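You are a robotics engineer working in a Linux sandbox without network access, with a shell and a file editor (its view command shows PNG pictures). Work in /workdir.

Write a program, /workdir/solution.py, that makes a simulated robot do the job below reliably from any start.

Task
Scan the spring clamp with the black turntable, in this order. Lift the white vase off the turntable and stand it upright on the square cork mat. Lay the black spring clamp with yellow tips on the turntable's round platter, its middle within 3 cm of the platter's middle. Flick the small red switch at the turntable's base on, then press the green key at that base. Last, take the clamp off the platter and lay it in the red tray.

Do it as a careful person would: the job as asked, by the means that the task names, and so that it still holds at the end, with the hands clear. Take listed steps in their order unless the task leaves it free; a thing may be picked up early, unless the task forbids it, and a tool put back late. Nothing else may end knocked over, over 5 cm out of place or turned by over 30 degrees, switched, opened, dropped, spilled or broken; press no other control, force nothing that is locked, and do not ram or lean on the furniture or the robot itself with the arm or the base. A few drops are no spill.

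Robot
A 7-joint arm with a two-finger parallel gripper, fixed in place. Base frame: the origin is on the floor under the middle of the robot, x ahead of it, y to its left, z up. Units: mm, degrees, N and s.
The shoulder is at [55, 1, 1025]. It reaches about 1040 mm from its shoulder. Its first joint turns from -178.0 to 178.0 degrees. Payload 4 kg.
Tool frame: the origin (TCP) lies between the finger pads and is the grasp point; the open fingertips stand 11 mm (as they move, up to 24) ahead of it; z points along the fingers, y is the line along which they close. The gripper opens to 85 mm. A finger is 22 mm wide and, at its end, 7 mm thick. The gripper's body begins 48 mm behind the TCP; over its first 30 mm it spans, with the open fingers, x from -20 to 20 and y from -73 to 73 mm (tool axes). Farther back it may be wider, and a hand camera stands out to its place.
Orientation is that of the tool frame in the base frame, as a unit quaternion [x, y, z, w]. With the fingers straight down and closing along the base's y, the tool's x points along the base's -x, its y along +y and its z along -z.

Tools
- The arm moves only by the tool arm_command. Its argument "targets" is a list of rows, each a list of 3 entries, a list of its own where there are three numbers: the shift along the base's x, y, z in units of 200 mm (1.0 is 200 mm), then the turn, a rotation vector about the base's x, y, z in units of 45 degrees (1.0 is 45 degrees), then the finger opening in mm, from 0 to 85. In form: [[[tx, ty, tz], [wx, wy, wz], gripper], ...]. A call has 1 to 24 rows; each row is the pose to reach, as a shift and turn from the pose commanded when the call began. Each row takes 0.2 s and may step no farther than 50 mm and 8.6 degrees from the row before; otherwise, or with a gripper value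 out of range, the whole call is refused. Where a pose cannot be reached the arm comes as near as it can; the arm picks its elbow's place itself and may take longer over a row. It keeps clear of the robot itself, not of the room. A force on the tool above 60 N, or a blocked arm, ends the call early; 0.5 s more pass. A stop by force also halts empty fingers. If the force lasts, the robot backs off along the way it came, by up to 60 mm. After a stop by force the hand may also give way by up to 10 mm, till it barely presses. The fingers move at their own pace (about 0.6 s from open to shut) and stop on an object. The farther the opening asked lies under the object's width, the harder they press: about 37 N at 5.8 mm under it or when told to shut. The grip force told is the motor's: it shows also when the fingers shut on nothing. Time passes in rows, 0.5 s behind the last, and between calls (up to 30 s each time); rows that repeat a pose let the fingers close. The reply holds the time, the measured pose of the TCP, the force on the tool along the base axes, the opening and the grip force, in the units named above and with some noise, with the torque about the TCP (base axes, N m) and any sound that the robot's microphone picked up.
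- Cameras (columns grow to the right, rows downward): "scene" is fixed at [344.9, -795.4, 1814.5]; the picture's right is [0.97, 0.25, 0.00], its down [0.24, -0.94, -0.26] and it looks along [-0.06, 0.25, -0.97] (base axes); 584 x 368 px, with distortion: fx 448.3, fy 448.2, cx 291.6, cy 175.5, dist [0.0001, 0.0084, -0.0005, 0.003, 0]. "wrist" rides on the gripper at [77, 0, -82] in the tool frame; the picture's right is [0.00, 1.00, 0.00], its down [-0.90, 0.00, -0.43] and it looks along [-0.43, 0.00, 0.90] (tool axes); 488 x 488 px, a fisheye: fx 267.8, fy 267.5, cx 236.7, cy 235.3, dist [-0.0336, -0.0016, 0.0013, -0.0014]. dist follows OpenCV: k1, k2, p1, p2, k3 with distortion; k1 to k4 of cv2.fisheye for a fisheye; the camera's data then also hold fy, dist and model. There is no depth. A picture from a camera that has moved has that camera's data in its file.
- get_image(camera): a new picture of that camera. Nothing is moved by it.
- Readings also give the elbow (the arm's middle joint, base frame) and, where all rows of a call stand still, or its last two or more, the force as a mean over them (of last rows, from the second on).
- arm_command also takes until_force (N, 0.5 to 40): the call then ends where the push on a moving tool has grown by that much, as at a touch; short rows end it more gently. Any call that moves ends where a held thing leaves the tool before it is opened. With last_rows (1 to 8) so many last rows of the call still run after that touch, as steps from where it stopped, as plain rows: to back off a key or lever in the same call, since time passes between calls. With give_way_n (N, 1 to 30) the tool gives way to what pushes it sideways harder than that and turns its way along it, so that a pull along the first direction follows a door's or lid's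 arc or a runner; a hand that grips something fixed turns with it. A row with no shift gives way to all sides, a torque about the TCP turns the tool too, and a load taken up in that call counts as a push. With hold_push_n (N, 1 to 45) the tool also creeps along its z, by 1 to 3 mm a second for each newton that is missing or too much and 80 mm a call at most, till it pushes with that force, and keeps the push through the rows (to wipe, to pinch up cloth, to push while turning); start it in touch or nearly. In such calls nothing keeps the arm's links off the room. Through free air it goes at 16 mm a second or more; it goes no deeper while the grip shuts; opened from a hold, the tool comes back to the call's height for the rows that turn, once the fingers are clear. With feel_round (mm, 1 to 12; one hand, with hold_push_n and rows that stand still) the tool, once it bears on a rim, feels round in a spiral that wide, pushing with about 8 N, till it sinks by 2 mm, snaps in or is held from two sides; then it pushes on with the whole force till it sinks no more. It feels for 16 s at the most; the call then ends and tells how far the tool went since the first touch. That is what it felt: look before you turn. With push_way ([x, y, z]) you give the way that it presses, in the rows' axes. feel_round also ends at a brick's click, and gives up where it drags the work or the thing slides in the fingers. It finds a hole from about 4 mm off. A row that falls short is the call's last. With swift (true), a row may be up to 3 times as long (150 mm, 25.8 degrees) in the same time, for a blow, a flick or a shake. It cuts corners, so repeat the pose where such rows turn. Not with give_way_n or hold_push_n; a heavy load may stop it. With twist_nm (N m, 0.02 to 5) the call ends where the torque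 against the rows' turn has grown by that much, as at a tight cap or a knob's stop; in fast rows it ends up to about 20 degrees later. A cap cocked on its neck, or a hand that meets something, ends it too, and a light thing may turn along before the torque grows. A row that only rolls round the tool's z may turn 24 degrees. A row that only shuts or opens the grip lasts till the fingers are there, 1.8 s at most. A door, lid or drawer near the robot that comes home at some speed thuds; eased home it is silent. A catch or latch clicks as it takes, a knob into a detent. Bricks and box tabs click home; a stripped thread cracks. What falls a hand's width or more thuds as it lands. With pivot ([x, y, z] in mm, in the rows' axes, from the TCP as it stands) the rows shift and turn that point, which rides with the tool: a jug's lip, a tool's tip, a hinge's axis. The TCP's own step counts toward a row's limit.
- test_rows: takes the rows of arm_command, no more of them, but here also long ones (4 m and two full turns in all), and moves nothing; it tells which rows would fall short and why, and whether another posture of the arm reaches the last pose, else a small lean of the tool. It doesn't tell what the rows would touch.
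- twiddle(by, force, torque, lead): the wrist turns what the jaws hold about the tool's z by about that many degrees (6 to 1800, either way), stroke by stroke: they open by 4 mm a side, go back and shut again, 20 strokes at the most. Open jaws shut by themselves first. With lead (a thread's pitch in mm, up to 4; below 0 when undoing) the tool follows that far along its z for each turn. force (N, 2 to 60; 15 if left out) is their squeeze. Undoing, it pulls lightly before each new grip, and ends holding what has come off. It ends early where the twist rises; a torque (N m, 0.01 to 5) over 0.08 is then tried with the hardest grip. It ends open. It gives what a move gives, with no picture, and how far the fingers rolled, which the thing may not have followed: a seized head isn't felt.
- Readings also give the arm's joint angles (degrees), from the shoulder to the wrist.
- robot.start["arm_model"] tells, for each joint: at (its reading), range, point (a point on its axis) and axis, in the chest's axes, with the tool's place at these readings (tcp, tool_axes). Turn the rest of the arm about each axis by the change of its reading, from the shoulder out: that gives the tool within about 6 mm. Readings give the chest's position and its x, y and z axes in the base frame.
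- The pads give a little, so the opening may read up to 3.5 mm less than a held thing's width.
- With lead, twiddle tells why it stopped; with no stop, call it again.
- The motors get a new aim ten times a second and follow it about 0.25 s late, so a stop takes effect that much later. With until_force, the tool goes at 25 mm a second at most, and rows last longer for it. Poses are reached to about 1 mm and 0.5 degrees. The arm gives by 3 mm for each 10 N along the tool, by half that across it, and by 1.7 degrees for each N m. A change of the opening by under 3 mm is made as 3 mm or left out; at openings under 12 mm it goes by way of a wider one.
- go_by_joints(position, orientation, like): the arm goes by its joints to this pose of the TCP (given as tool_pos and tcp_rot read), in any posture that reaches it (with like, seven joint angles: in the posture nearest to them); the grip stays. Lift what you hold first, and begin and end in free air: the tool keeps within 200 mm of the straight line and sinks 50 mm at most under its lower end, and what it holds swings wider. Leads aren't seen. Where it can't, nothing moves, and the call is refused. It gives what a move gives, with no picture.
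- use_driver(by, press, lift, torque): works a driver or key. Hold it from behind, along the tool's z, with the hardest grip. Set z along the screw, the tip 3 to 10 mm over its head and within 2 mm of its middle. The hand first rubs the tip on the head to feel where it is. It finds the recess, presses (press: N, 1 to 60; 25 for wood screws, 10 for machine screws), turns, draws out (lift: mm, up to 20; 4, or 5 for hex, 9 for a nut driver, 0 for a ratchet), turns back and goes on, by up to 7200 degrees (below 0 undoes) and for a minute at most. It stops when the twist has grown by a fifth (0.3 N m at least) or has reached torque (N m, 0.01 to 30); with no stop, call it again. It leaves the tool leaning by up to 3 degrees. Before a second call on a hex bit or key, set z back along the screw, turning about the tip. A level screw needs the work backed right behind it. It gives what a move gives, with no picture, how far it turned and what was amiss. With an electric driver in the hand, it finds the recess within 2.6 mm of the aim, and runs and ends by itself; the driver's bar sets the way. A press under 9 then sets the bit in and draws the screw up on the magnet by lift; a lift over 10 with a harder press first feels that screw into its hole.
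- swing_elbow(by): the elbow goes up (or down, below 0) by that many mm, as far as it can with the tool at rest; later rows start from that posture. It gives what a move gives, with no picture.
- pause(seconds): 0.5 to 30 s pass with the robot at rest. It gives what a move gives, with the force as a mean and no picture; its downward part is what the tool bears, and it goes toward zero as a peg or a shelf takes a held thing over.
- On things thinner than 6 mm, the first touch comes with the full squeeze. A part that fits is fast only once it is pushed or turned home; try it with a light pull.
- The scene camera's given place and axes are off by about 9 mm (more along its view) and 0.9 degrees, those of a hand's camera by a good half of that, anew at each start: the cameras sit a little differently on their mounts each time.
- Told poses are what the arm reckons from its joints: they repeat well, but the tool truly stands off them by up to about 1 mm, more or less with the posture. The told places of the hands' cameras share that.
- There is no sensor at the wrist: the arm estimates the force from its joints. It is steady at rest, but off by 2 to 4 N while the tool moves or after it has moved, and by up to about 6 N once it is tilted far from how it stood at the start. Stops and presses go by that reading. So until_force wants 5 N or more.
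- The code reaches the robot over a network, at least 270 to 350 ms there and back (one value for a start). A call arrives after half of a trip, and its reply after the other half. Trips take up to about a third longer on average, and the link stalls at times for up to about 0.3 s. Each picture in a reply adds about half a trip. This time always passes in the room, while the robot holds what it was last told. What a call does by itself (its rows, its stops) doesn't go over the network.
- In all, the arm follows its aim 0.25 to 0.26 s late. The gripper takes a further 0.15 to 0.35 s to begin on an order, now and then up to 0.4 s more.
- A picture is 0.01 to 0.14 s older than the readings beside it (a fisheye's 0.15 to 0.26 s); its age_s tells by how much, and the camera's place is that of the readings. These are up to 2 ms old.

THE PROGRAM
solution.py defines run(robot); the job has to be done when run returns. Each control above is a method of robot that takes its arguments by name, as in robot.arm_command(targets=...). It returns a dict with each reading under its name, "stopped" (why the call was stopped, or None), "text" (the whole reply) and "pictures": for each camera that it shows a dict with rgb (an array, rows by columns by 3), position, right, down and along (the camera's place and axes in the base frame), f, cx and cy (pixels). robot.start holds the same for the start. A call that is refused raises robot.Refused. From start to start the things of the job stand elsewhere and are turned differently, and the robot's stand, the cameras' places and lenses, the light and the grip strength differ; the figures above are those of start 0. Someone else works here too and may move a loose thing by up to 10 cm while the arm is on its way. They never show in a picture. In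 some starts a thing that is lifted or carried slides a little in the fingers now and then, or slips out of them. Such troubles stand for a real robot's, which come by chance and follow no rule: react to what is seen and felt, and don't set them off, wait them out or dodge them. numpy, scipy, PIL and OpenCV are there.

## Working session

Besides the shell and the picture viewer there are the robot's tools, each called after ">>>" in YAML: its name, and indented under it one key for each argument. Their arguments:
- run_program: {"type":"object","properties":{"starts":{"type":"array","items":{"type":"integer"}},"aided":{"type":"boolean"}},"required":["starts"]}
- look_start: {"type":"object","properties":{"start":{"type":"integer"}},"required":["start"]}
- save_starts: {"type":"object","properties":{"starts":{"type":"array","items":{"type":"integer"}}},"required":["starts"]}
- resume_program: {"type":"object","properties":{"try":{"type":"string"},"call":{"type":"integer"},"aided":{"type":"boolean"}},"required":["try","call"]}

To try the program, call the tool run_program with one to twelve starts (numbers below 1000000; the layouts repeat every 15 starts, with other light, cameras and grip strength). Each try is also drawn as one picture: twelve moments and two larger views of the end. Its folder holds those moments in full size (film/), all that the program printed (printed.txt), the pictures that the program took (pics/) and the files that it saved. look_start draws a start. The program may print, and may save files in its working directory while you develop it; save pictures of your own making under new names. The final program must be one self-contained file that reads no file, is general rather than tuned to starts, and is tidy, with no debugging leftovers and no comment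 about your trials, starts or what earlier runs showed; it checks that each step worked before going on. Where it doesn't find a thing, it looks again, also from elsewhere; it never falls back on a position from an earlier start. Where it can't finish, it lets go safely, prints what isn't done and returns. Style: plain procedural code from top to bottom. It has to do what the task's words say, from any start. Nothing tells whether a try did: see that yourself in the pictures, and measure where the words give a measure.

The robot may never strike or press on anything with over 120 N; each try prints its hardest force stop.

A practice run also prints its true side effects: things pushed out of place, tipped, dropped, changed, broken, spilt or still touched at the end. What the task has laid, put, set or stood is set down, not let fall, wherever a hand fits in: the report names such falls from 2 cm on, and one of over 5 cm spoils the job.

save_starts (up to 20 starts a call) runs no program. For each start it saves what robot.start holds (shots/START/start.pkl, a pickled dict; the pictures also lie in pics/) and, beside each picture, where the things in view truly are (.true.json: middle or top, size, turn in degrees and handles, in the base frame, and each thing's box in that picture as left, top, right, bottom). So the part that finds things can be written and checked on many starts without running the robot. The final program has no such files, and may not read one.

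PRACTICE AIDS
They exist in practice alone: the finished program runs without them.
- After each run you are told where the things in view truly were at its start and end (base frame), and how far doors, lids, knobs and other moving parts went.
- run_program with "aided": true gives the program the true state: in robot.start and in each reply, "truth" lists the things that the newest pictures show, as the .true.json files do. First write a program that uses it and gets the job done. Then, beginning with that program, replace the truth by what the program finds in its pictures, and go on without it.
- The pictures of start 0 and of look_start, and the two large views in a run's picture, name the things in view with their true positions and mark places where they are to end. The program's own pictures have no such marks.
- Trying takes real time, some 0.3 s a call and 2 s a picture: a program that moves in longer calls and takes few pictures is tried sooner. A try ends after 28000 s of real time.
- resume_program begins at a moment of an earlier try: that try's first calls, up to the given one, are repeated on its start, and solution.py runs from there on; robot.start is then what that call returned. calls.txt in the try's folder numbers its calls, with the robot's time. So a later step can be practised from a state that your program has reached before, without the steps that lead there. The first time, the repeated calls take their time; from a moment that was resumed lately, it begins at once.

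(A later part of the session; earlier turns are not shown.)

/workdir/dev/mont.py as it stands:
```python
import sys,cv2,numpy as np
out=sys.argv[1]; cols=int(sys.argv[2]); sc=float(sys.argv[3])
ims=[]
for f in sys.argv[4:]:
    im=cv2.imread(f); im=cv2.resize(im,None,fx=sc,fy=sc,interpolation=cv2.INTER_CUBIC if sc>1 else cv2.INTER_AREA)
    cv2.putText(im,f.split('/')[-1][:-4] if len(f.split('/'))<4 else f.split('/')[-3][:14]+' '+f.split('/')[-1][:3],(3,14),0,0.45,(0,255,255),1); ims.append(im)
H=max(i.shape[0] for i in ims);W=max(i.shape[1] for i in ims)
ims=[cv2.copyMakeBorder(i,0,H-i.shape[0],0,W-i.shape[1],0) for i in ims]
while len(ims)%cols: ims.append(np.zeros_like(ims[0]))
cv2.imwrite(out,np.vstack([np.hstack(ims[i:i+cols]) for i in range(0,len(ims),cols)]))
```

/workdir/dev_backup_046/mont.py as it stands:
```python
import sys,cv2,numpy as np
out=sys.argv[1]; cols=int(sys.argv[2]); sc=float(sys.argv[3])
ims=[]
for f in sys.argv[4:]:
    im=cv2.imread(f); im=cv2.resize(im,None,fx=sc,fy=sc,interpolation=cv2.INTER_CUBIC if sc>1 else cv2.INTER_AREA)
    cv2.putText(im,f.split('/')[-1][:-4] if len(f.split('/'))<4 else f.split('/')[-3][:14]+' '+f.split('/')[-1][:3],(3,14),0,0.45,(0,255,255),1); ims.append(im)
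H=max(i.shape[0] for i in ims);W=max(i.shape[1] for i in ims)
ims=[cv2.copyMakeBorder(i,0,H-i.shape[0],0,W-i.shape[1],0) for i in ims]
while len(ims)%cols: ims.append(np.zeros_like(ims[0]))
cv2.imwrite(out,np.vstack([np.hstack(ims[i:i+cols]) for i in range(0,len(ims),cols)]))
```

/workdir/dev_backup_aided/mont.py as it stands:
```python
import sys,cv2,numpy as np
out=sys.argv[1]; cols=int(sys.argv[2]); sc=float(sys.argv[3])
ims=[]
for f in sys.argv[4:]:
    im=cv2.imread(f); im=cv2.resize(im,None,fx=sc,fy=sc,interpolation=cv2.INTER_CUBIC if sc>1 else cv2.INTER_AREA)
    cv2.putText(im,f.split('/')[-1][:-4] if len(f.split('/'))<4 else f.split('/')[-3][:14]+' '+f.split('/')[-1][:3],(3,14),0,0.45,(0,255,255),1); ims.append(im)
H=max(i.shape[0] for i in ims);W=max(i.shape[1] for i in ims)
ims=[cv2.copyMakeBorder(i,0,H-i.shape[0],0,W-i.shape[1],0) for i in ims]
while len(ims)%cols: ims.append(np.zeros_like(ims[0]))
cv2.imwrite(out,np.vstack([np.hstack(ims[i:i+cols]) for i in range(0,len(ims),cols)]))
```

View /tmp/m133.png

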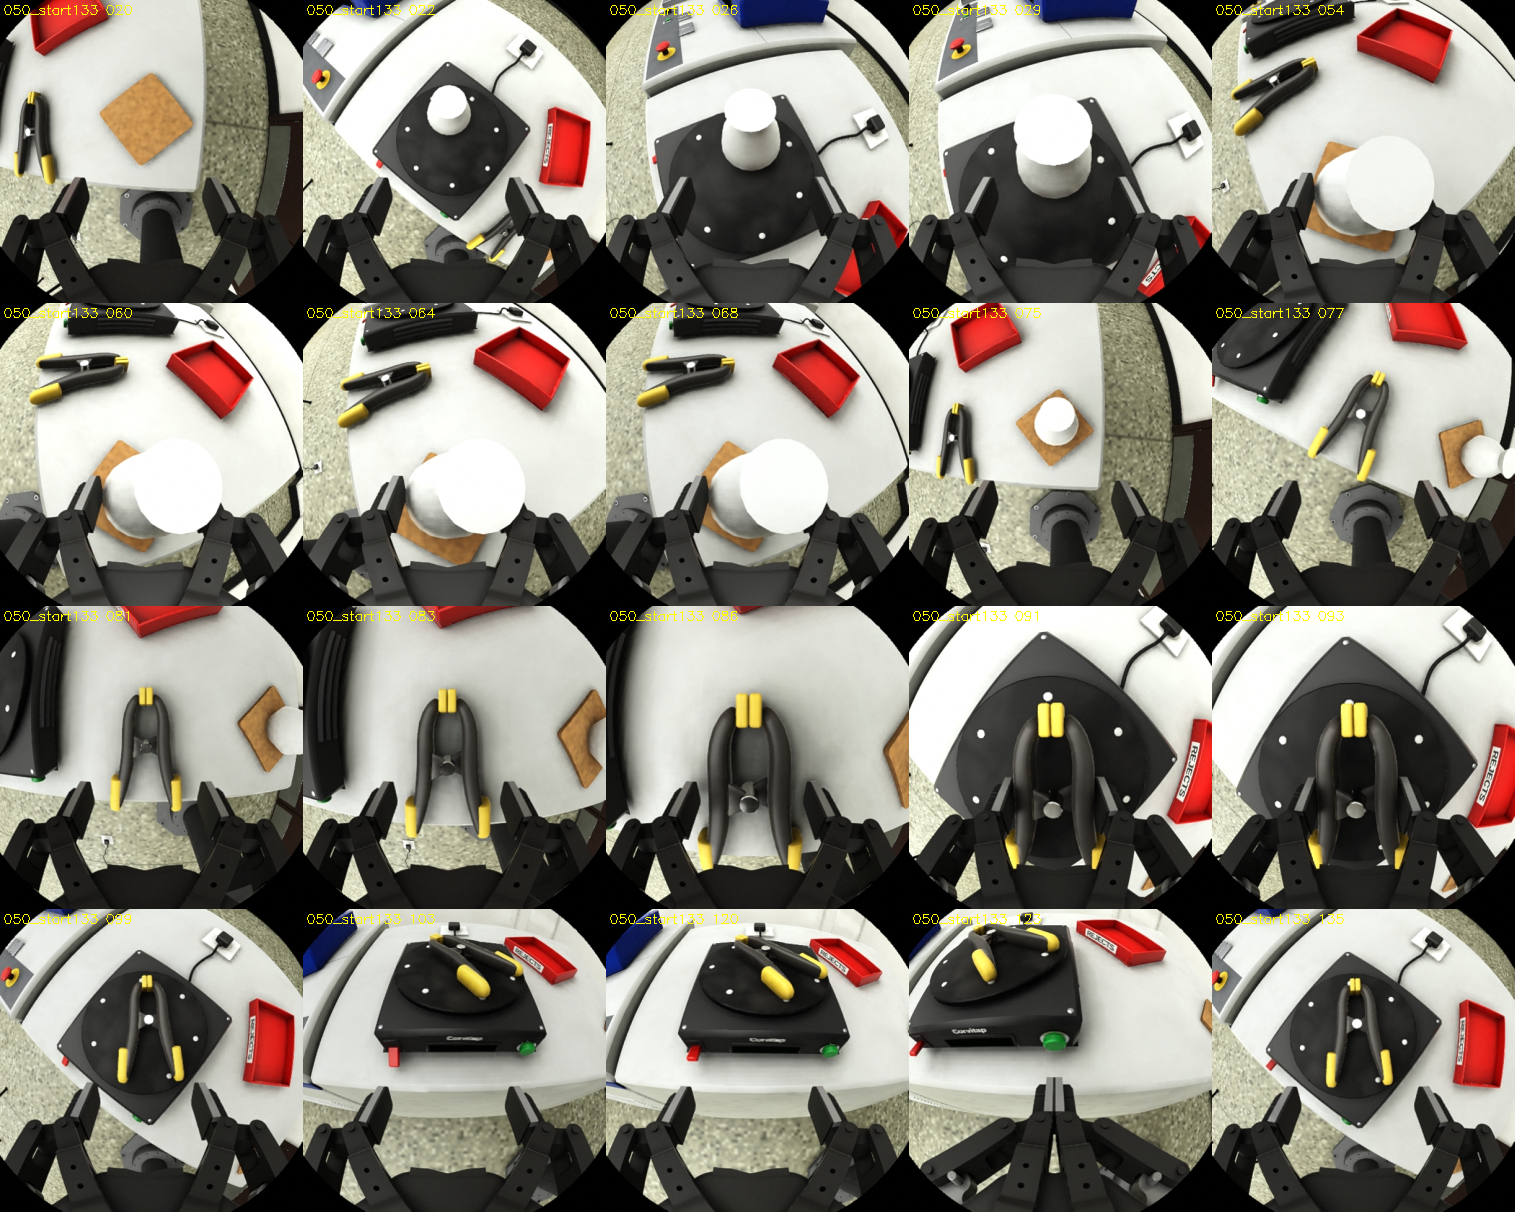

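```bash
cd /workdir && cat > solution.py <<'E'
def run(robot):
    s = robot.start
    print({k: s[k] for k in ("time", "tool_pos", "wrist_force", "width", "finger_force", "stopped") if k in s})
    r = robot.get_image(camera="wrist")
    for t in r.get("truth", []):
        if "vase" in str(t) or "platter" in str(t):
            print(t)
E
```

```text
(no output)
```

>>> resume_program:
  try: "050_start133"
  call: 24
  aided: true

```text
start 133: the program ran to its end; ended at 49 s after 1 calls; force stops 0; side effects: none; picture: runs/051_start133/film.png
truly, at the start (base frame, mm): plaster vase model middle [549.0, -597.0, 837.0], turned 17.0 degrees; cork box liner middle [94.0, -512.0, 725.0], turned 42.0 degrees; spring clamp middle [310.0, -475.0, 732.0], turned -90.0 degrees; scanner platter top [520.0, -570.0, 787.0], turned -180.0 degrees; scanner turntable power switch middle [608.0, -437.0, 742.0], turned to -0.0 degrees (shut 0.0, open 50.0); scanner turntable scan key middle [435.0, -444.0, 748.0], slid to -0.0 (shut 0.0, open 4.0); reject tray middle [280.0, -740.0, 737.0], turned 119.0 degrees; scanner turntable platter middle [520.0, -570.0, 782.0], turned to 0.0 degrees (shut 0.0, open 360.0); scanner turntable middle [520.0, -570.0, 747.0], turned -180.0 degrees
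truly, at the end (base frame, mm): plaster vase model middle [549.0, -597.0, 837.0], turned 17.0 degrees; cork box liner middle [94.0, -512.0, 725.0], turned 42.0 degrees; spring clamp middle [310.0, -475.0, 732.0], turned -90.0 degrees; scanner turntable power switch middle [608.0, -437.0, 742.0], turned to -0.0 degrees (shut 0.0, open 50.0); reject tray middle [280.0, -740.0, 737.0], turned 119.0 degrees; scanner turntable platter middle [520.0, -570.0, 782.0], turned to 0.0 degrees (shut 0.0, open 360.0); scanner turntable middle [520.0, -570.0, 747.0], turned -180.0 degrees; scanner turntable cord middle [523.0, -775.0, 730.0]; scanner turntable plug middle [520.0, -880.0, 732.0], turned -180.0 degrees; laser welder emergency stop middle [900.0, -480.0, 774.0], slid to 0.0 (shut 0.0, open 8.0)
truly, parts that move: scanner turntable power switch turns from 0 (shut) to 50 (open) degrees: -0 at the start, -0 to -0 on the way, -0 at the end; scanner turntable scan key slides from 0 (shut) to 4 (open) mm: -0 at the start, -0 to -0 on the way, -0 at the end; scanner turntable platter turns from 0 (shut) to 360 (open) degrees: 0 at the start, 0 to 0 on the way, 0 at the end; laser welder emergency stop slides from 0 (shut) to 8 (open) mm: 0 at the start, 0 to 0 on the way, 0 at the end
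{'time': 48.1, 'tool_pos': [544.7, -597.9, 821.3], 'wrist_force': [-1.7, 0.8, -0.6], 'width': 85.2, 'finger_force': 0.0, 'stopped': None}
{'name': 'plaster vase model', 'centre': [549.0, -597.0, 837.0], 'size': [68.0, 68.0, 100.0], 'yaw': 17.0, 'tilt': 0, 'foot_top_z': [787.0, 887.0]}
{'name': 'scanner platter', 'top': [520.0, -570.0, 787.0], 'size': [140.0, 140.0], 'yaw': -180.0}
{'name': 'scanner turntable platter', 'centre': [520.0, -570.0, 782.0], 'moves': 'turns', 'axis': [0.0, 0.0, 1.0], 'pivot': [520.0, -570.0, 780.0], 'now': 0.0, 'shut_open': [0.0, 360.0]}
```

>>> resume_program:
  try: "050_start133"
  call: 26
  aided: true

```text
start 133: the program ran to its end; ended at 53 s after 1 calls; force stops 0; side effects: scan model is still touched; picture: runs/052_start133/film.png
truly, at the start (base frame, mm): plaster vase model middle [549.0, -597.0, 837.0], turned 17.0 degrees; cork box liner middle [94.0, -512.0, 725.0], turned 42.0 degrees; spring clamp middle [310.0, -475.0, 732.0], turned -90.0 degrees; scanner platter top [520.0, -570.0, 787.0], turned -180.0 degrees; scanner turntable power switch middle [608.0, -437.0, 742.0], turned to -0.0 degrees (shut 0.0, open 50.0); scanner turntable scan key middle [435.0, -444.0, 748.0], slid to -0.0 (shut 0.0, open 4.0); reject tray middle [280.0, -740.0, 737.0], turned 119.0 degrees; scanner turntable platter middle [520.0, -570.0, 782.0], turned to 0.0 degrees (shut 0.0, open 360.0); scanner turntable middle [520.0, -570.0, 747.0], turned -180.0 degrees
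truly, at the end (base frame, mm): plaster vase model middle [549.0, -598.0, 861.0], turned 16.0 degrees; cork box liner middle [94.0, -512.0, 725.0], turned 42.0 degrees; spring clamp middle [310.0, -475.0, 732.0], turned -90.0 degrees; scanner turntable power switch middle [608.0, -437.0, 742.0], turned to -0.0 degrees (shut 0.0, open 50.0); reject tray middle [280.0, -740.0, 737.0], turned 119.0 degrees; scanner turntable platter middle [520.0, -570.0, 782.0], turned to -0.4 degrees (shut 0.0, open 360.0); scanner turntable middle [520.0, -570.0, 747.0], turned -180.0 degrees; scanner turntable cord middle [523.0, -775.0, 730.0]; scanner turntable plug middle [520.0, -880.0, 732.0], turned -180.0 degrees; laser welder emergency stop middle [900.0, -480.0, 774.0], slid to 0.0 (shut 0.0, open 8.0)
truly, parts that move: scanner turntable power switch turns from 0 (shut) to 50 (open) degrees: -0 at the start, -0 to -0 on the way, -0 at the end; scanner turntable scan key slides from 0 (shut) to 4 (open) mm: -0 at the start, -0 to -0 on the way, -0 at the end; scanner turntable platter turns from 0 (shut) to 360 (open) degrees: 0 at the start, -0.4 to 0 on the way, -0.4 at the end; laser welder emergency stop slides from 0 (shut) to 8 (open) mm: 0 at the start, 0 to 0 on the way, 0 at the end
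{'time': 52.2, 'tool_pos': [545.0, -598.2, 846.5], 'wrist_force': [-1.2, -0.5, -4.6], 'width': 67.2, 'finger_force': 34.6, 'stopped': None}
{'name': 'plaster vase model', 'centre': [549.0, -599.0, 862.0], 'size': [68.0, 68.0, 100.0], 'yaw': 16.0, 'tilt': 0, 'foot_top_z': [812.0, 912.0]}
{'name': 'scanner turntable platter', 'centre': [520.0, -570.0, 782.0], 'moves': 'turns', 'axis': [0.0, 0.0, 1.0], 'pivot': [520.0, -570.0, 780.0], 'now': -0.4, 'shut_open': [0.0, 360.0]}
```

>>> resume_program:
  try: "050_start133"
  call: 33
  aided: true

```text
start 133: the program ran to its end; ended at 63 s after 1 calls; force stops 0; side effects: scan model tipped; picture: runs/053_start133/film.png
truly, at the start (base frame, mm): plaster vase model middle [549.0, -597.0, 837.0], turned 17.0 degrees; cork box liner middle [94.0, -512.0, 725.0], turned 42.0 degrees; spring clamp middle [310.0, -475.0, 732.0], turned -90.0 degrees; scanner platter top [520.0, -570.0, 787.0], turned -180.0 degrees; scanner turntable power switch middle [608.0, -437.0, 742.0], turned to -0.0 degrees (shut 0.0, open 50.0); scanner turntable scan key middle [435.0, -444.0, 748.0], slid to -0.0 (shut 0.0, open 4.0); reject tray middle [280.0, -740.0, 737.0], turned 119.0 degrees; scanner turntable platter middle [520.0, -570.0, 782.0], turned to 0.0 degrees (shut 0.0, open 360.0); scanner turntable middle [520.0, -570.0, 747.0], turned -180.0 degrees
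truly, at the end (base frame, mm): plaster vase model middle [285.0, -579.0, 749.0], turned 86.0 degrees; cork box liner middle [94.0, -512.0, 725.0], turned 42.0 degrees; spring clamp middle [310.0, -475.0, 733.0], turned -91.0 degrees; scanner platter top [520.0, -570.0, 787.0], turned -176.0 degrees; scanner turntable power switch middle [608.0, -437.0, 742.0], turned to -0.0 degrees (shut 0.0, open 50.0); reject tray middle [279.0, -742.0, 737.0], turned 120.0 degrees; scanner turntable platter middle [520.0, -570.0, 782.0], turned to 4.2 degrees (shut 0.0, open 360.0); scanner turntable middle [520.0, -570.0, 747.0], turned -180.0 degrees; scanner turntable cord middle [523.0, -775.0, 730.0]; scanner turntable plug middle [520.0, -880.0, 732.0], turned -180.0 degrees
truly, parts that move: scanner turntable power switch turns from 0 (shut) to 50 (open) degrees: -0 at the start, -0 to -0 on the way, -0 at the end; scanner turntable scan key slides from 0 (shut) to 4 (open) mm: -0 at the start, -0 to -0 on the way, -0 at the end; scanner turntable platter turns from 0 (shut) to 360 (open) degrees: 0 at the start, -3.8 to 4.2 on the way, 4.2 at the end; laser welder emergency stop slides from 0 (shut) to 8 (open) mm: 0 at the start, 0 to 0 on the way, 0 at the end
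{'time': 62.5, 'tool_pos': [306.2, -601.3, 810.8], 'wrist_force': [-0.1, 0.0, -1.5], 'width': 0.0, 'finger_force': 28.0, 'stopped': None}
{'name': 'plaster vase model', 'centre': [285.0, -579.0, 749.0], 'size': [68.0, 68.0, 100.0], 'yaw': 86.0, 'tilt': 101, 'foot_top_z': [693.0, 806.0]}
{'name': 'scanner platter', 'top': [520.0, -570.0, 787.0], 'size': [140.0, 140.0], 'yaw': -176.0}
{'name': 'scanner turntable platter', 'centre': [520.0, -570.0, 782.0], 'moves': 'turns', 'axis': [0.0, 0.0, 1.0], 'pivot': [520.0, -570.0, 780.0], 'now': 4.2, 'shut_open': [0.0, 360.0]}
```

```bash
cd /workdir && cp dev/final_candidate1.py solution.py && md5sum solution.py
```

```text
0facdd0615746853dc9ff629890dce01  solution.py
```

```bash
cd /workdir && cat > solution.py <<'E'
def run(robot):
    s = robot.start
    print(s["text"][:700])
    r = robot.get_image(camera="wrist")
    for t in r.get("truth", []):
        if "vase" in str(t):
            print(t)
E
```

```text
(no output)
```

>>> resume_program:
  try: "050_start133"
  call: 29
  aided: true

```text
start 133: the program ran to its end; ended at 57 s after 1 calls; force stops 0; side effects: scan model is still touched; picture: runs/054_start133/film.png
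truly, at the start (base frame, mm): plaster vase model middle [549.0, -597.0, 837.0], turned 17.0 degrees; cork box liner middle [94.0, -512.0, 725.0], turned 42.0 degrees; spring clamp middle [310.0, -475.0, 732.0], turned -90.0 degrees; scanner platter top [520.0, -570.0, 787.0], turned -180.0 degrees; scanner turntable power switch middle [608.0, -437.0, 742.0], turned to -0.0 degrees (shut 0.0, open 50.0); scanner turntable scan key middle [435.0, -444.0, 748.0], slid to -0.0 (shut 0.0, open 4.0); reject tray middle [280.0, -740.0, 737.0], turned 119.0 degrees; scanner turntable platter middle [520.0, -570.0, 782.0], turned to 0.0 degrees (shut 0.0, open 360.0); scanner turntable middle [520.0, -570.0, 747.0], turned -180.0 degrees
truly, at the end (base frame, mm): plaster vase model middle [443.0, -611.0, 859.0], turned 14.0 degrees; cork box liner middle [94.0, -512.0, 725.0], turned 42.0 degrees; spring clamp middle [310.0, -475.0, 732.0], turned -90.0 degrees; scanner platter top [520.0, -570.0, 787.0], turned 180.0 degrees; scanner turntable power switch middle [608.0, -437.0, 742.0], turned to -0.0 degrees (shut 0.0, open 50.0); reject tray middle [280.0, -740.0, 737.0], turned 119.0 degrees; scanner turntable platter middle [520.0, -570.0, 782.0], turned to -0.4 degrees (shut 0.0, open 360.0); scanner turntable middle [520.0, -570.0, 747.0], turned -180.0 degrees; scanner turntable cord middle [523.0, -775.0, 730.0]; scanner turntable plug middle [520.0, -880.0, 732.0], turned -180.0 degrees
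truly, parts that move: scanner turntable power switch turns from 0 (shut) to 50 (open) degrees: -0 at the start, -0 to -0 on the way, -0 at the end; scanner turntable scan key slides from 0 (shut) to 4 (open) mm: -0 at the start, -0 to -0 on the way, -0 at the end; scanner turntable platter turns from 0 (shut) to 360 (open) degrees: 0 at the start, -0.4 to 0 on the way, -0.4 at the end; laser welder emergency stop slides from 0 (shut) to 8 (open) mm: 0 at the start, 0 to 0 on the way, 0 at the end
time: 56.4
tool_pos: [439.5, -609.4, 844.3]
tcp_rot: [0.909, -0.184, 0.367, 0.075]
wrist_force: [-0.3, -1.8, -3.1]
ft_torque: [0.05, -0.53, 0.22]
width: 67.2
finger_force: 34.6
joint angles: [-92.9, 60.1, -42.6, 81.4, 4.2, 17.3, 51.4]
elbow: [34.1, -362.0, 1238.1]
joints allow a turn about the tool's z of: [280.0, -170.0]
chest position: [0.0, -0.1, 1024.8]
chest axes: [[1.0, 0.0, 0.0], [0.0, 1.0, 0.0], [0.0, 0.0, 1.0]]
{'name': 'plaster vase model', 'centre': [443.0, -611.0, 859.0], 'size': [68.0, 68.0, 100.0], 'yaw': 14.0, 'tilt': 1, 'foot_top_z': [809.0, 910.0]}
```

>>> resume_program:
  try: "050_start133"
  call: 30
  aided: true

```text
start 133: the program ran to its end; ended at 58 s after 1 calls; force stops 0; side effects: scan model is still touched; picture: runs/055_start133/film.png
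truly, at the start (base frame, mm): plaster vase model middle [549.0, -597.0, 837.0], turned 17.0 degrees; cork box liner middle [94.0, -512.0, 725.0], turned 42.0 degrees; spring clamp middle [310.0, -475.0, 732.0], turned -90.0 degrees; scanner platter top [520.0, -570.0, 787.0], turned -180.0 degrees; scanner turntable power switch middle [608.0, -437.0, 742.0], turned to -0.0 degrees (shut 0.0, open 50.0); scanner turntable scan key middle [435.0, -444.0, 748.0], slid to -0.0 (shut 0.0, open 4.0); reject tray middle [280.0, -740.0, 737.0], turned 119.0 degrees; scanner turntable platter middle [520.0, -570.0, 782.0], turned to 0.0 degrees (shut 0.0, open 360.0); scanner turntable middle [520.0, -570.0, 747.0], turned -180.0 degrees
truly, at the end (base frame, mm): plaster vase model middle [409.0, -611.0, 858.0], turned 14.0 degrees; cork box liner middle [94.0, -512.0, 725.0], turned 42.0 degrees; spring clamp middle [310.0, -475.0, 732.0], turned -90.0 degrees; scanner platter top [520.0, -570.0, 787.0], turned 180.0 degrees; scanner turntable power switch middle [608.0, -437.0, 742.0], turned to -0.0 degrees (shut 0.0, open 50.0); reject tray middle [280.0, -740.0, 737.0], turned 119.0 degrees; scanner turntable platter middle [520.0, -570.0, 782.0], turned to -0.4 degrees (shut 0.0, open 360.0); scanner turntable middle [520.0, -570.0, 747.0], turned -180.0 degrees; scanner turntable cord middle [523.0, -775.0, 730.0]; scanner turntable plug middle [520.0, -880.0, 732.0], turned -180.0 degrees
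truly, parts that move: scanner turntable power switch turns from 0 (shut) to 50 (open) degrees: -0 at the start, -0 to -0 on the way, -0 at the end; scanner turntable scan key slides from 0 (shut) to 4 (open) mm: -0 at the start, -0 to -0 on the way, -0 at the end; scanner turntable platter turns from 0 (shut) to 360 (open) degrees: 0 at the start, -0.4 to 0 on the way, -0.4 at the end
time: 57.7
tool_pos: [404.7, -610.1, 842.6]
tcp_rot: [0.908, -0.188, 0.366, 0.076]
wrist_force: [-0.5, -0.7, -4.6]
ft_torque: [-0.02, -0.74, 0.3]
width: 67.2
finger_force: 34.6
joint angles: [-97.7, 60.1, -44.4, 83.9, 4.7, 17.4, 53.5]
elbow: [4.1, -358.0, 1239.1]
joints allow a turn about the tool's z of: [280.0, -170.0]
chest position: [0.0, -0.1, 1024.8]
chest axes: [[1.0, 0.0, 0.0], [0.0, 1.0, 0.0], [0.0, 0.0, 1.0]]
{'name': 'plaster vase model', 'centre': [409.0, -611.0, 858.0], 'size': [68.0, 68.0, 100.0], 'yaw': 14.0, 'tilt': 1, 'foot_top_z': [807.0, 909.0]}
```

>>> resume_program:
  try: "050_start133"
  call: 31
  aided: true

```text
start 133: the program ran to its end; ended at 60 s after 1 calls; force stops 0; side effects: scan model is still touched; picture: runs/056_start133/film.png
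truly, at the start (base frame, mm): plaster vase model middle [549.0, -597.0, 837.0], turned 17.0 degrees; cork box liner middle [94.0, -512.0, 725.0], turned 42.0 degrees; spring clamp middle [310.0, -475.0, 732.0], turned -90.0 degrees; scanner platter top [520.0, -570.0, 787.0], turned -180.0 degrees; scanner turntable power switch middle [608.0, -437.0, 742.0], turned to -0.0 degrees (shut 0.0, open 50.0); scanner turntable scan key middle [435.0, -444.0, 748.0], slid to -0.0 (shut 0.0, open 4.0); reject tray middle [280.0, -740.0, 737.0], turned 119.0 degrees; scanner turntable platter middle [520.0, -570.0, 782.0], turned to 0.0 degrees (shut 0.0, open 360.0); scanner turntable middle [520.0, -570.0, 747.0], turned -180.0 degrees
truly, at the end (base frame, mm): plaster vase model middle [376.0, -610.0, 843.0], turned 13.0 degrees; cork box liner middle [94.0, -512.0, 725.0], turned 42.0 degrees; spring clamp middle [310.0, -475.0, 732.0], turned -90.0 degrees; scanner platter top [520.0, -570.0, 787.0], turned 180.0 degrees; scanner turntable power switch middle [608.0, -437.0, 742.0], turned to -0.0 degrees (shut 0.0, open 50.0); reject tray middle [280.0, -740.0, 737.0], turned 119.0 degrees; scanner turntable platter middle [520.0, -570.0, 782.0], turned to -0.4 degrees (shut 0.0, open 360.0); scanner turntable middle [520.0, -570.0, 747.0], turned -180.0 degrees; scanner turntable cord middle [523.0, -775.0, 730.0]; scanner turntable plug middle [520.0, -880.0, 732.0], turned -180.0 degrees
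truly, parts that move: scanner turntable power switch turns from 0 (shut) to 50 (open) degrees: -0 at the start, -0 to -0 on the way, -0 at the end; scanner turntable scan key slides from 0 (shut) to 4 (open) mm: -0 at the start, -0 to -0 on the way, -0 at the end; scanner turntable platter turns from 0 (shut) to 360 (open) degrees: 0 at the start, -0.4 to 0 on the way, -0.4 at the end
time: 59.1
tool_pos: [371.4, -608.5, 826.8]
tcp_rot: [0.908, -0.192, 0.364, 0.079]
wrist_force: [-1.3, 0.2, -4.1]
ft_torque: [-0.04, -0.64, 0.0]
width: 67.2
finger_force: 34.6
joint angles: [-102.0, 61.4, -45.6, 86.7, 5.7, 16.0, 56.0]
elbow: [-23.9, -358.0, 1230.1]
joints allow a turn about the tool's z of: [290.0, -170.0]
chest position: [0.0, -0.1, 1024.8]
chest axes: [[1.0, 0.0, 0.0], [0.0, 1.0, 0.0], [0.0, 0.0, 1.0]]
{'name': 'plaster vase model', 'centre': [376.0, -609.0, 842.0], 'size': [68.0, 68.0, 100.0], 'yaw': 13.0, 'tilt': 1, 'foot_top_z': [792.0, 893.0]}
```

```bash
cd /workdir && cp dev/final_candidate1.py solution.py && md5sum solution.py
```

```text
0facdd0615746853dc9ff629890dce01  solution.py
```

>>> run_program:
  starts: [137,138,139,140,141,142,143,144]

```text
start 137: the program ran to its end; ended at 218 s after 116 calls; force stops 0; side effects: none; picture: runs/057_start137/film.png
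truly, at the start (base frame, mm): plaster vase model middle [815.0, 44.0, 837.0], turned -82.0 degrees; cork box liner middle [448.0, -206.0, 725.0], turned -70.0 degrees; spring clamp middle [647.0, -92.0, 732.0], turned -45.0 degrees; scanner platter top [771.0, 35.0, 787.0], turned -135.0 degrees; scanner turntable power switch middle [739.0, 191.0, 742.0], turned to -0.0 degrees (shut 0.0, open 50.0); scanner turntable scan key middle [622.0, 64.0, 748.0], slid to -0.0 (shut 0.0, open 4.0); reject tray middle [684.0, -299.0, 737.0], turned 125.0 degrees
truly, at the end (base frame, mm): plaster vase model middle [448.0, -205.0, 780.0], turned -144.0 degrees; cork box liner middle [447.0, -206.0, 725.0], turned -70.0 degrees; spring clamp middle [701.0, -288.0, 736.0], turned -55.0 degrees; scanner platter top [771.0, 35.0, 787.0], turned -134.0 degrees; scanner turntable power switch middle [739.0, 191.0, 753.0], turned to 50.0 degrees (shut 0.0, open 50.0); scanner turntable scan key middle [622.0, 64.0, 748.0], slid to -0.0 (shut 0.0, open 4.0); reject tray middle [684.0, -299.0, 737.0], turned 125.0 degrees
truly, parts that move: scanner turntable power switch turns from 0 (shut) to 50 (open) degrees: -0 at the start, -0 to 50 on the way, 50 at the end; scanner turntable scan key slides from 0 (shut) to 4 (open) mm: -0 at the start, -0 to 4 on the way, -0 at the end; scanner turntable platter turns from 0 (shut) to 360 (open) degrees: 0 at the start, -0.6 to 1.4 on the way, 1.4 at the end; laser welder emergency stop slides from 0 (shut) to 8 (open) mm: 0 at the start, 0 to 0 on the way, 0 at the end
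Done: the vase stands on the mat, the clamp was scanned and lies in the tray.

start 138: the program ran to its end; ended at 246 s after 122 calls; force stops 0; side effects: none; picture: runs/057_start138/film.png
truly, at the start (base frame, mm): plaster vase model middle [611.0, -593.0, 837.0], turned -157.0 degrees; cork box liner middle [193.0, -538.0, 725.0], turned -57.0 degrees; spring clamp middle [374.0, -582.0, 732.0], turned -90.0 degrees; scanner platter top [620.0, -620.0, 787.0], turned 180.0 degrees; scanner turntable power switch middle [708.0, -488.0, 742.0], turned to -0.0 degrees (shut 0.0, open 50.0); reject tray middle [327.0, -800.0, 737.0], turned 21.0 degrees
truly, at the end (base frame, mm): plaster vase model middle [193.0, -538.0, 780.0], turned 151.0 degrees; cork box liner middle [193.0, -538.0, 725.0], turned -57.0 degrees; spring clamp middle [346.0, -836.0, 736.0], turned -136.0 degrees; scanner platter top [620.0, -620.0, 787.0], turned 179.0 degrees; scanner turntable power switch middle [708.0, -488.0, 753.0], turned to 50.0 degrees (shut 0.0, open 50.0); scanner turntable scan key middle [535.0, -494.0, 748.0], slid to -0.0 (shut 0.0, open 4.0); reject tray middle [327.0, -796.0, 737.0], turned 22.0 degrees
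truly, parts that move: scanner turntable power switch turns from 0 (shut) to 50 (open) degrees: -0 at the start, -0 to 50 on the way, 50 at the end; scanner turntable platter turns from 0 (shut) to 360 (open) degrees: 0 at the start, -0.6 to 0 on the way, -0.6 at the end; laser welder emergency stop slides from 0 (shut) to 8 (open) mm: 0 at the start, 0 to 0 on the way, 0 at the end; scanner turntable scan key slides from 0 (shut) to 4 (open) mm: -0 at the start, -0 to 4 on the way, -0 at the end
Done: the vase stands on the mat, the clamp was scanned and lies in the tray.

start 139: the program ran to its end; ended at 237 s after 118 calls; force stops 0; side effects: none; picture: runs/057_start139/film.png
truly, at the start (base frame, mm): plaster vase model middle [599.0, 504.0, 837.0], turned 22.0 degrees; cork box liner middle [505.0, 165.0, 725.0], turned -144.0 degrees; spring clamp middle [588.0, 343.0, 732.0], turned 0.0 degrees; scanner platter top [570.0, 520.0, 787.0], turned -90.0 degrees; scanner turntable power switch middle [437.0, 608.0, 742.0], turned to -0.0 degrees (shut 0.0, open 50.0); scanner turntable scan key middle [444.0, 435.0, 748.0], slid to -0.0 (shut 0.0, open 4.0); reject tray middle [758.0, 160.0, 737.0], turned -145.0 degrees
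truly, at the end (base frame, mm): plaster vase model middle [505.0, 166.0, 780.0], turned 29.0 degrees; cork box liner middle [505.0, 165.0, 725.0], turned -144.0 degrees; spring clamp middle [746.0, 178.0, 736.0], turned 36.0 degrees; scanner platter top [570.0, 520.0, 787.0], turned -90.0 degrees; scanner turntable power switch middle [437.0, 608.0, 753.0], turned to 50.0 degrees (shut 0.0, open 50.0); scanner turntable scan key middle [444.0, 435.0, 748.0], slid to -0.0 (shut 0.0, open 4.0); reject tray middle [758.0, 160.0, 737.0], turned -145.0 degrees
truly, parts that move: scanner turntable power switch turns from 0 (shut) to 50 (open) degrees: -0 at the start, -0 to 50 on the way, 50 at the end; scanner turntable scan key slides from 0 (shut) to 4 (open) mm: -0 at the start, -0 to 4 on the way, -0 at the end; scanner turntable platter turns from 0 (shut) to 360 (open) degrees: 0 at the start, -0.1 to 0 on the way, -0.1 at the end; laser welder emergency stop slides from 0 (shut) to 8 (open) mm: 0 at the start, 0 to 0 on the way, 0 at the end
Done: the vase stands on the mat, the clamp was scanned and lies in the tray.

start 140: the program ran to its end; ended at 281 s after 142 calls; force stops 0; side effects: none; picture: runs/057_start140/film.png
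truly, at the start (base frame, mm): plaster vase model middle [630.0, 597.0, 837.0], turned 176.0 degrees; cork box liner middle [777.0, 129.0, 725.0], turned -36.0 degrees; spring clamp middle [688.0, 352.0, 732.0], turned 0.0 degrees; scanner platter top [670.0, 570.0, 787.0], turned -90.0 degrees; scanner turntable power switch middle [537.0, 658.0, 742.0], turned to -0.0 degrees (shut 0.0, open 50.0); scanner turntable scan key middle [544.0, 485.0, 748.0], slid to -0.0 (shut 0.0, open 4.0); reject tray middle [850.0, 350.0, 737.0], turned -90.0 degrees
truly, at the end (base frame, mm): plaster vase model middle [777.0, 130.0, 780.0], turned 151.0 degrees; cork box liner middle [777.0, 129.0, 725.0], turned -36.0 degrees; spring clamp middle [844.0, 363.0, 736.0], turned 71.0 degrees; scanner platter top [670.0, 570.0, 787.0], turned -89.0 degrees; scanner turntable power switch middle [538.0, 658.0, 753.0], turned to 50.0 degrees (shut 0.0, open 50.0); scanner turntable scan key middle [544.0, 485.0, 748.0], slid to -0.0 (shut 0.0, open 4.0); reject tray middle [848.0, 349.0, 737.0], turned -90.0 degrees
truly, parts that move: scanner turntable power switch turns from 0 (shut) to 50 (open) degrees: -0 at the start, -0 to 50 on the way, 50 at the end; scanner turntable scan key slides from 0 (shut) to 4 (open) mm: -0 at the start, -0 to 4 on the way, -0 at the end; scanner turntable platter turns from 0 (shut) to 360 (open) degrees: 0 at the start, -0.2 to 1.2 on the way, 1.2 at the end; laser welder emergency stop slides from 0 (shut) to 8 (open) mm: 0 at the start, 0 to 0 on the way, 0 at the end
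Done: the vase stands on the mat, the clamp was scanned and lies in the tray.

start 141: the program ran to its end; ended at 219 s after 114 calls; force stops 0; side effects: none; picture: runs/057_start141/film.png
truly, at the start (base frame, mm): plaster vase model middle [805.0, -141.0, 837.0], turned 150.0 degrees; cork box liner middle [533.0, -516.0, 725.0], turned 39.0 degrees; spring clamp middle [595.0, -179.0, 732.0], turned -45.0 degrees; scanner platter top [771.0, -106.0, 787.0], turned -135.0 degrees; scanner turntable power switch middle [739.0, 50.0, 742.0], turned to -0.0 degrees (shut 0.0, open 50.0); scanner turntable scan key middle [622.0, -77.0, 748.0], slid to -0.0 (shut 0.0, open 4.0); reject tray middle [705.0, -416.0, 737.0], turned 21.0 degrees
truly, at the end (base frame, mm): plaster vase model middle [532.0, -519.0, 780.0], turned 100.0 degrees; cork box liner middle [533.0, -516.0, 725.0], turned 39.0 degrees; spring clamp middle [702.0, -402.0, 736.0], turned 16.0 degrees; scanner platter top [771.0, -106.0, 787.0], turned -135.0 degrees; scanner turntable power switch middle [739.0, 50.0, 753.0], turned to 50.0 degrees (shut 0.0, open 50.0); scanner turntable scan key middle [622.0, -77.0, 748.0], slid to -0.0 (shut 0.0, open 4.0); reject tray middle [705.0, -416.0, 737.0], turned 21.0 degrees
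truly, parts that move: scanner turntable power switch turns from 0 (shut) to 50 (open) degrees: -0 at the start, -0 to 50 on the way, 50 at the end; scanner turntable scan key slides from 0 (shut) to 4 (open) mm: -0 at the start, -0 to 4 on the way, -0 at the end; scanner turntable platter turns from 0 (shut) to 360 (open) degrees: 0 at the start, -0.6 to 0 on the way, -0.5 at the end; laser welder emergency stop slides from 0 (shut) to 8 (open) mm: 0 at the start, 0 to 0 on the way, 0 at the end
Done: the vase stands on the mat, the clamp was scanned and lies in the tray.

start 142: the program ran to its end; ended at 228 s after 117 calls; force stops 0; side effects: none; picture: runs/057_start142/film.png
truly, at the start (base frame, mm): plaster vase model middle [574.0, 476.0, 837.0], turned -129.0 degrees; cork box liner middle [445.0, 84.0, 725.0], turned 110.0 degrees; spring clamp middle [463.0, 220.0, 732.0], turned 0.0 degrees; scanner platter top [520.0, 470.0, 787.0], turned -90.0 degrees; scanner turntable power switch middle [387.0, 558.0, 742.0], turned to -0.0 degrees (shut 0.0, open 50.0); scanner turntable scan key middle [394.0, 385.0, 748.0], slid to -0.0 (shut 0.0, open 4.0); reject tray middle [706.0, 210.0, 737.0], turned 24.0 degrees
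truly, at the end (base frame, mm): plaster vase model middle [443.0, 69.0, 780.0], turned -176.0 degrees; cork box liner middle [445.0, 84.0, 725.0], turned 110.0 degrees; spring clamp middle [697.0, 230.0, 736.0], turned 24.0 degrees; scanner platter top [520.0, 470.0, 787.0], turned -89.0 degrees; scanner turntable power switch middle [387.0, 558.0, 753.0], turned to 50.0 degrees (shut 0.0, open 50.0); scanner turntable scan key middle [394.0, 385.0, 748.0], slid to -0.0 (shut 0.0, open 4.0); reject tray middle [706.0, 210.0, 737.0], turned 24.0 degrees
truly, parts that move: scanner turntable power switch turns from 0 (shut) to 50 (open) degrees: -0 at the start, -0 to 50 on the way, 50 at the end; scanner turntable scan key slides from 0 (shut) to 4 (open) mm: -0 at the start, -0 to 4 on the way, -0 at the end; scanner turntable platter turns from 0 (shut) to 360 (open) degrees: 0 at the start, 0 to 0.7 on the way, 0.7 at the end; laser welder emergency stop slides from 0 (shut) to 8 (open) mm: 0 at the start, 0 to 0 on the way, 0 at the end
Done: the vase stands on the mat, the clamp was scanned and lies in the tray.

start 143: the program ran to its end; ended at 255 s after 129 calls; force stops 0; side effects: none; picture: runs/057_start143/film.png
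truly, at the start (base frame, mm): plaster vase model middle [558.0, 577.0, 837.0], turned -32.0 degrees; cork box liner middle [634.0, 165.0, 725.0], turned 46.0 degrees; spring clamp middle [439.0, 339.0, 732.0], turned 0.0 degrees; scanner platter top [520.0, 570.0, 787.0], turned -90.0 degrees; scanner turntable power switch middle [387.0, 658.0, 742.0], turned to -0.0 degrees (shut 0.0, open 50.0); scanner turntable scan key middle [394.0, 485.0, 748.0], slid to -0.0 (shut 0.0, open 4.0); reject tray middle [700.0, 350.0, 737.0], turned -90.0 degrees; scanner turntable platter middle [520.0, 570.0, 782.0], turned to 0.0 degrees (shut 0.0, open 360.0); scanner turntable middle [520.0, 570.0, 747.0], turned -90.0 degrees
truly, at the end (base frame, mm): plaster vase model middle [634.0, 166.0, 780.0], turned -40.0 degrees; cork box liner middle [634.0, 165.0, 725.0], turned 46.0 degrees; spring clamp middle [684.0, 354.0, 736.0], turned 85.0 degrees; scanner platter top [520.0, 570.0, 787.0], turned -90.0 degrees; scanner turntable power switch middle [388.0, 658.0, 753.0], turned to 50.0 degrees (shut 0.0, open 50.0); reject tray middle [700.0, 350.0, 737.0], turned -90.0 degrees
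truly, parts that move: scanner turntable power switch turns from 0 (shut) to 50 (open) degrees: -0 at the start, -0 to 50 on the way, 50 at the end; scanner turntable scan key slides from 0 (shut) to 4 (open) mm: -0 at the start, -0 to 4 on the way, -0 at the end; scanner turntable platter turns from 0 (shut) to 360 (open) degrees: 0 at the start, -0.2 to 0.4 on the way, -0.2 at the end; laser welder emergency stop slides from 0 (shut) to 8 (open) mm: 0 at the start, 0 to 0 on the way, 0 at the end
Done: the vase stands on the mat, the clamp was scanned and lies in the tray.

start 144: the program ran to its end; ended at 290 s after 139 calls; force stops 0; side effects: none; picture: runs/057_start144/film.png
truly, at the start (base frame, mm): plaster vase model middle [822.0, 101.0, 837.0], turned 133.0 degrees; cork box liner middle [419.0, -175.0, 725.0], turned 7.0 degrees; spring clamp middle [543.0, -91.0, 732.0], turned -45.0 degrees; scanner platter top [771.0, 106.0, 787.0], turned -135.0 degrees; scanner turntable power switch middle [739.0, 262.0, 742.0], turned to -0.0 degrees (shut 0.0, open 50.0); scanner turntable scan key middle [622.0, 135.0, 748.0], slid to -0.0 (shut 0.0, open 4.0); reject tray middle [607.0, -298.0, 737.0], turned -146.0 degrees; scanner turntable platter middle [771.0, 106.0, 782.0], turned to 0.0 degrees (shut 0.0, open 360.0); scanner turntable middle [771.0, 106.0, 747.0], turned -135.0 degrees
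truly, at the end (base frame, mm): plaster vase model middle [408.0, -180.0, 780.0], turned 65.0 degrees; cork box liner middle [419.0, -175.0, 725.0], turned 7.0 degrees; spring clamp middle [596.0, -279.0, 736.0], turned 34.0 degrees; scanner platter top [771.0, 106.0, 787.0], turned -134.0 degrees; scanner turntable power switch middle [740.0, 262.0, 753.0], turned to 50.0 degrees (shut 0.0, open 50.0); scanner turntable scan key middle [622.0, 136.0, 748.0], slid to -0.0 (shut 0.0, open 4.0); reject tray middle [607.0, -298.0, 737.0], turned -146.0 degrees
truly, parts that move: scanner turntable power switch turns from 0 (shut) to 50 (open) degrees: -0 at the start, -0 to 50 on the way, 50 at the end; scanner turntable scan key slides from 0 (shut) to 4 (open) mm: -0 at the start, -0 to 4 on the way, -0 at the end; scanner turntable platter turns from 0 (shut) to 360 (open) degrees: 0 at the start, 0 to 1.4 on the way, 1.4 at the end; laser welder emergency stop slides from 0 (shut) to 8 (open) mm: 0 at the start, 0 to 0 on the way, 0 at the end
Done: the vase stands on the mat, the clamp was scanned and lies in the tray.
```

```bash
cd /workdir && python dev/measure.py runs/057_start* 2>&1 | tail -30; python - <<'E'
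import glob,subprocess
fs=[]
for d in sorted(glob.glob('runs/050_start*')+glob.glob('runs/057_start*')):
    p=sorted(glob.glob(d+'/pics/*wrist.png'))
    fs+=p[-2:]
subprocess.run(['python','dev/mont.py','/tmp/ends.png','8','0.45']+fs)
E
```

```text
057_start137 call 95 clamp middle off by 3.3 mm [-0.8  3.2] II.I.I.I.I.I.I.I.I..I.I...................I....I.I..I.I.I...I....I..I............I..I...........I..I.I.I...I....I.I.
057_start138 call 100 clamp middle off by 5.4 mm [4.9 2.1] II.I.I.I.I.I.I.I.I..I.I..................I....I.I..I.I.I...I....I..I.................I..I............I..I.I.I...I.....I.I.
057_start139 call 97 clamp middle off by 5.2 mm [0.4 5.1] II..I.I.I.I.....I.I.I.I..I.I...............I....I.I..I.I.I...I....I..I............I..I............I..I.I.I...I....I.I.
057_start140 call 117 clamp middle off by 3.9 mm [1.7 3.6] II......I.....I.....I.....I.I.I.I.I..I.I...................I....I.I..I.I.I...I....I..I.................I..I...........I..I.I.I...I.....I.I.
057_start141 call 93 clamp middle off by 4.8 mm [-0.6  4.7] II.I.I.I.I.I.I.I.I..I.I..................I....I.I..I.I.I...I....I..I............I..I..........I..I.I.I...I....I.I.
057_start142 call 96 clamp middle off by 4.1 mm [-0.5  4.1] II..I.I.I.I.I.I.I.I..I.I..................I....I.I..I.I.I...I....I..I............I..I............I..I.I.I...I....I.I.
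057_start143 call 108 clamp middle off by 3.7 mm [-0.4  3.7] II..I.I.I.I.I.I.I.I..I.I.................I....I.I..I.I..I..I.I.I...I....I..I.................I..I............I..I.I.I...I....I.I.
057_start144 call 114 clamp middle off by 2.7 mm [0.5 2.6] II.I.I.I.I.II.I.I.....II.I.I..I.I.....................I....I.I..I.I.I...I....I..I.................I..I.............I..I.I.I...I....I.I.....
```

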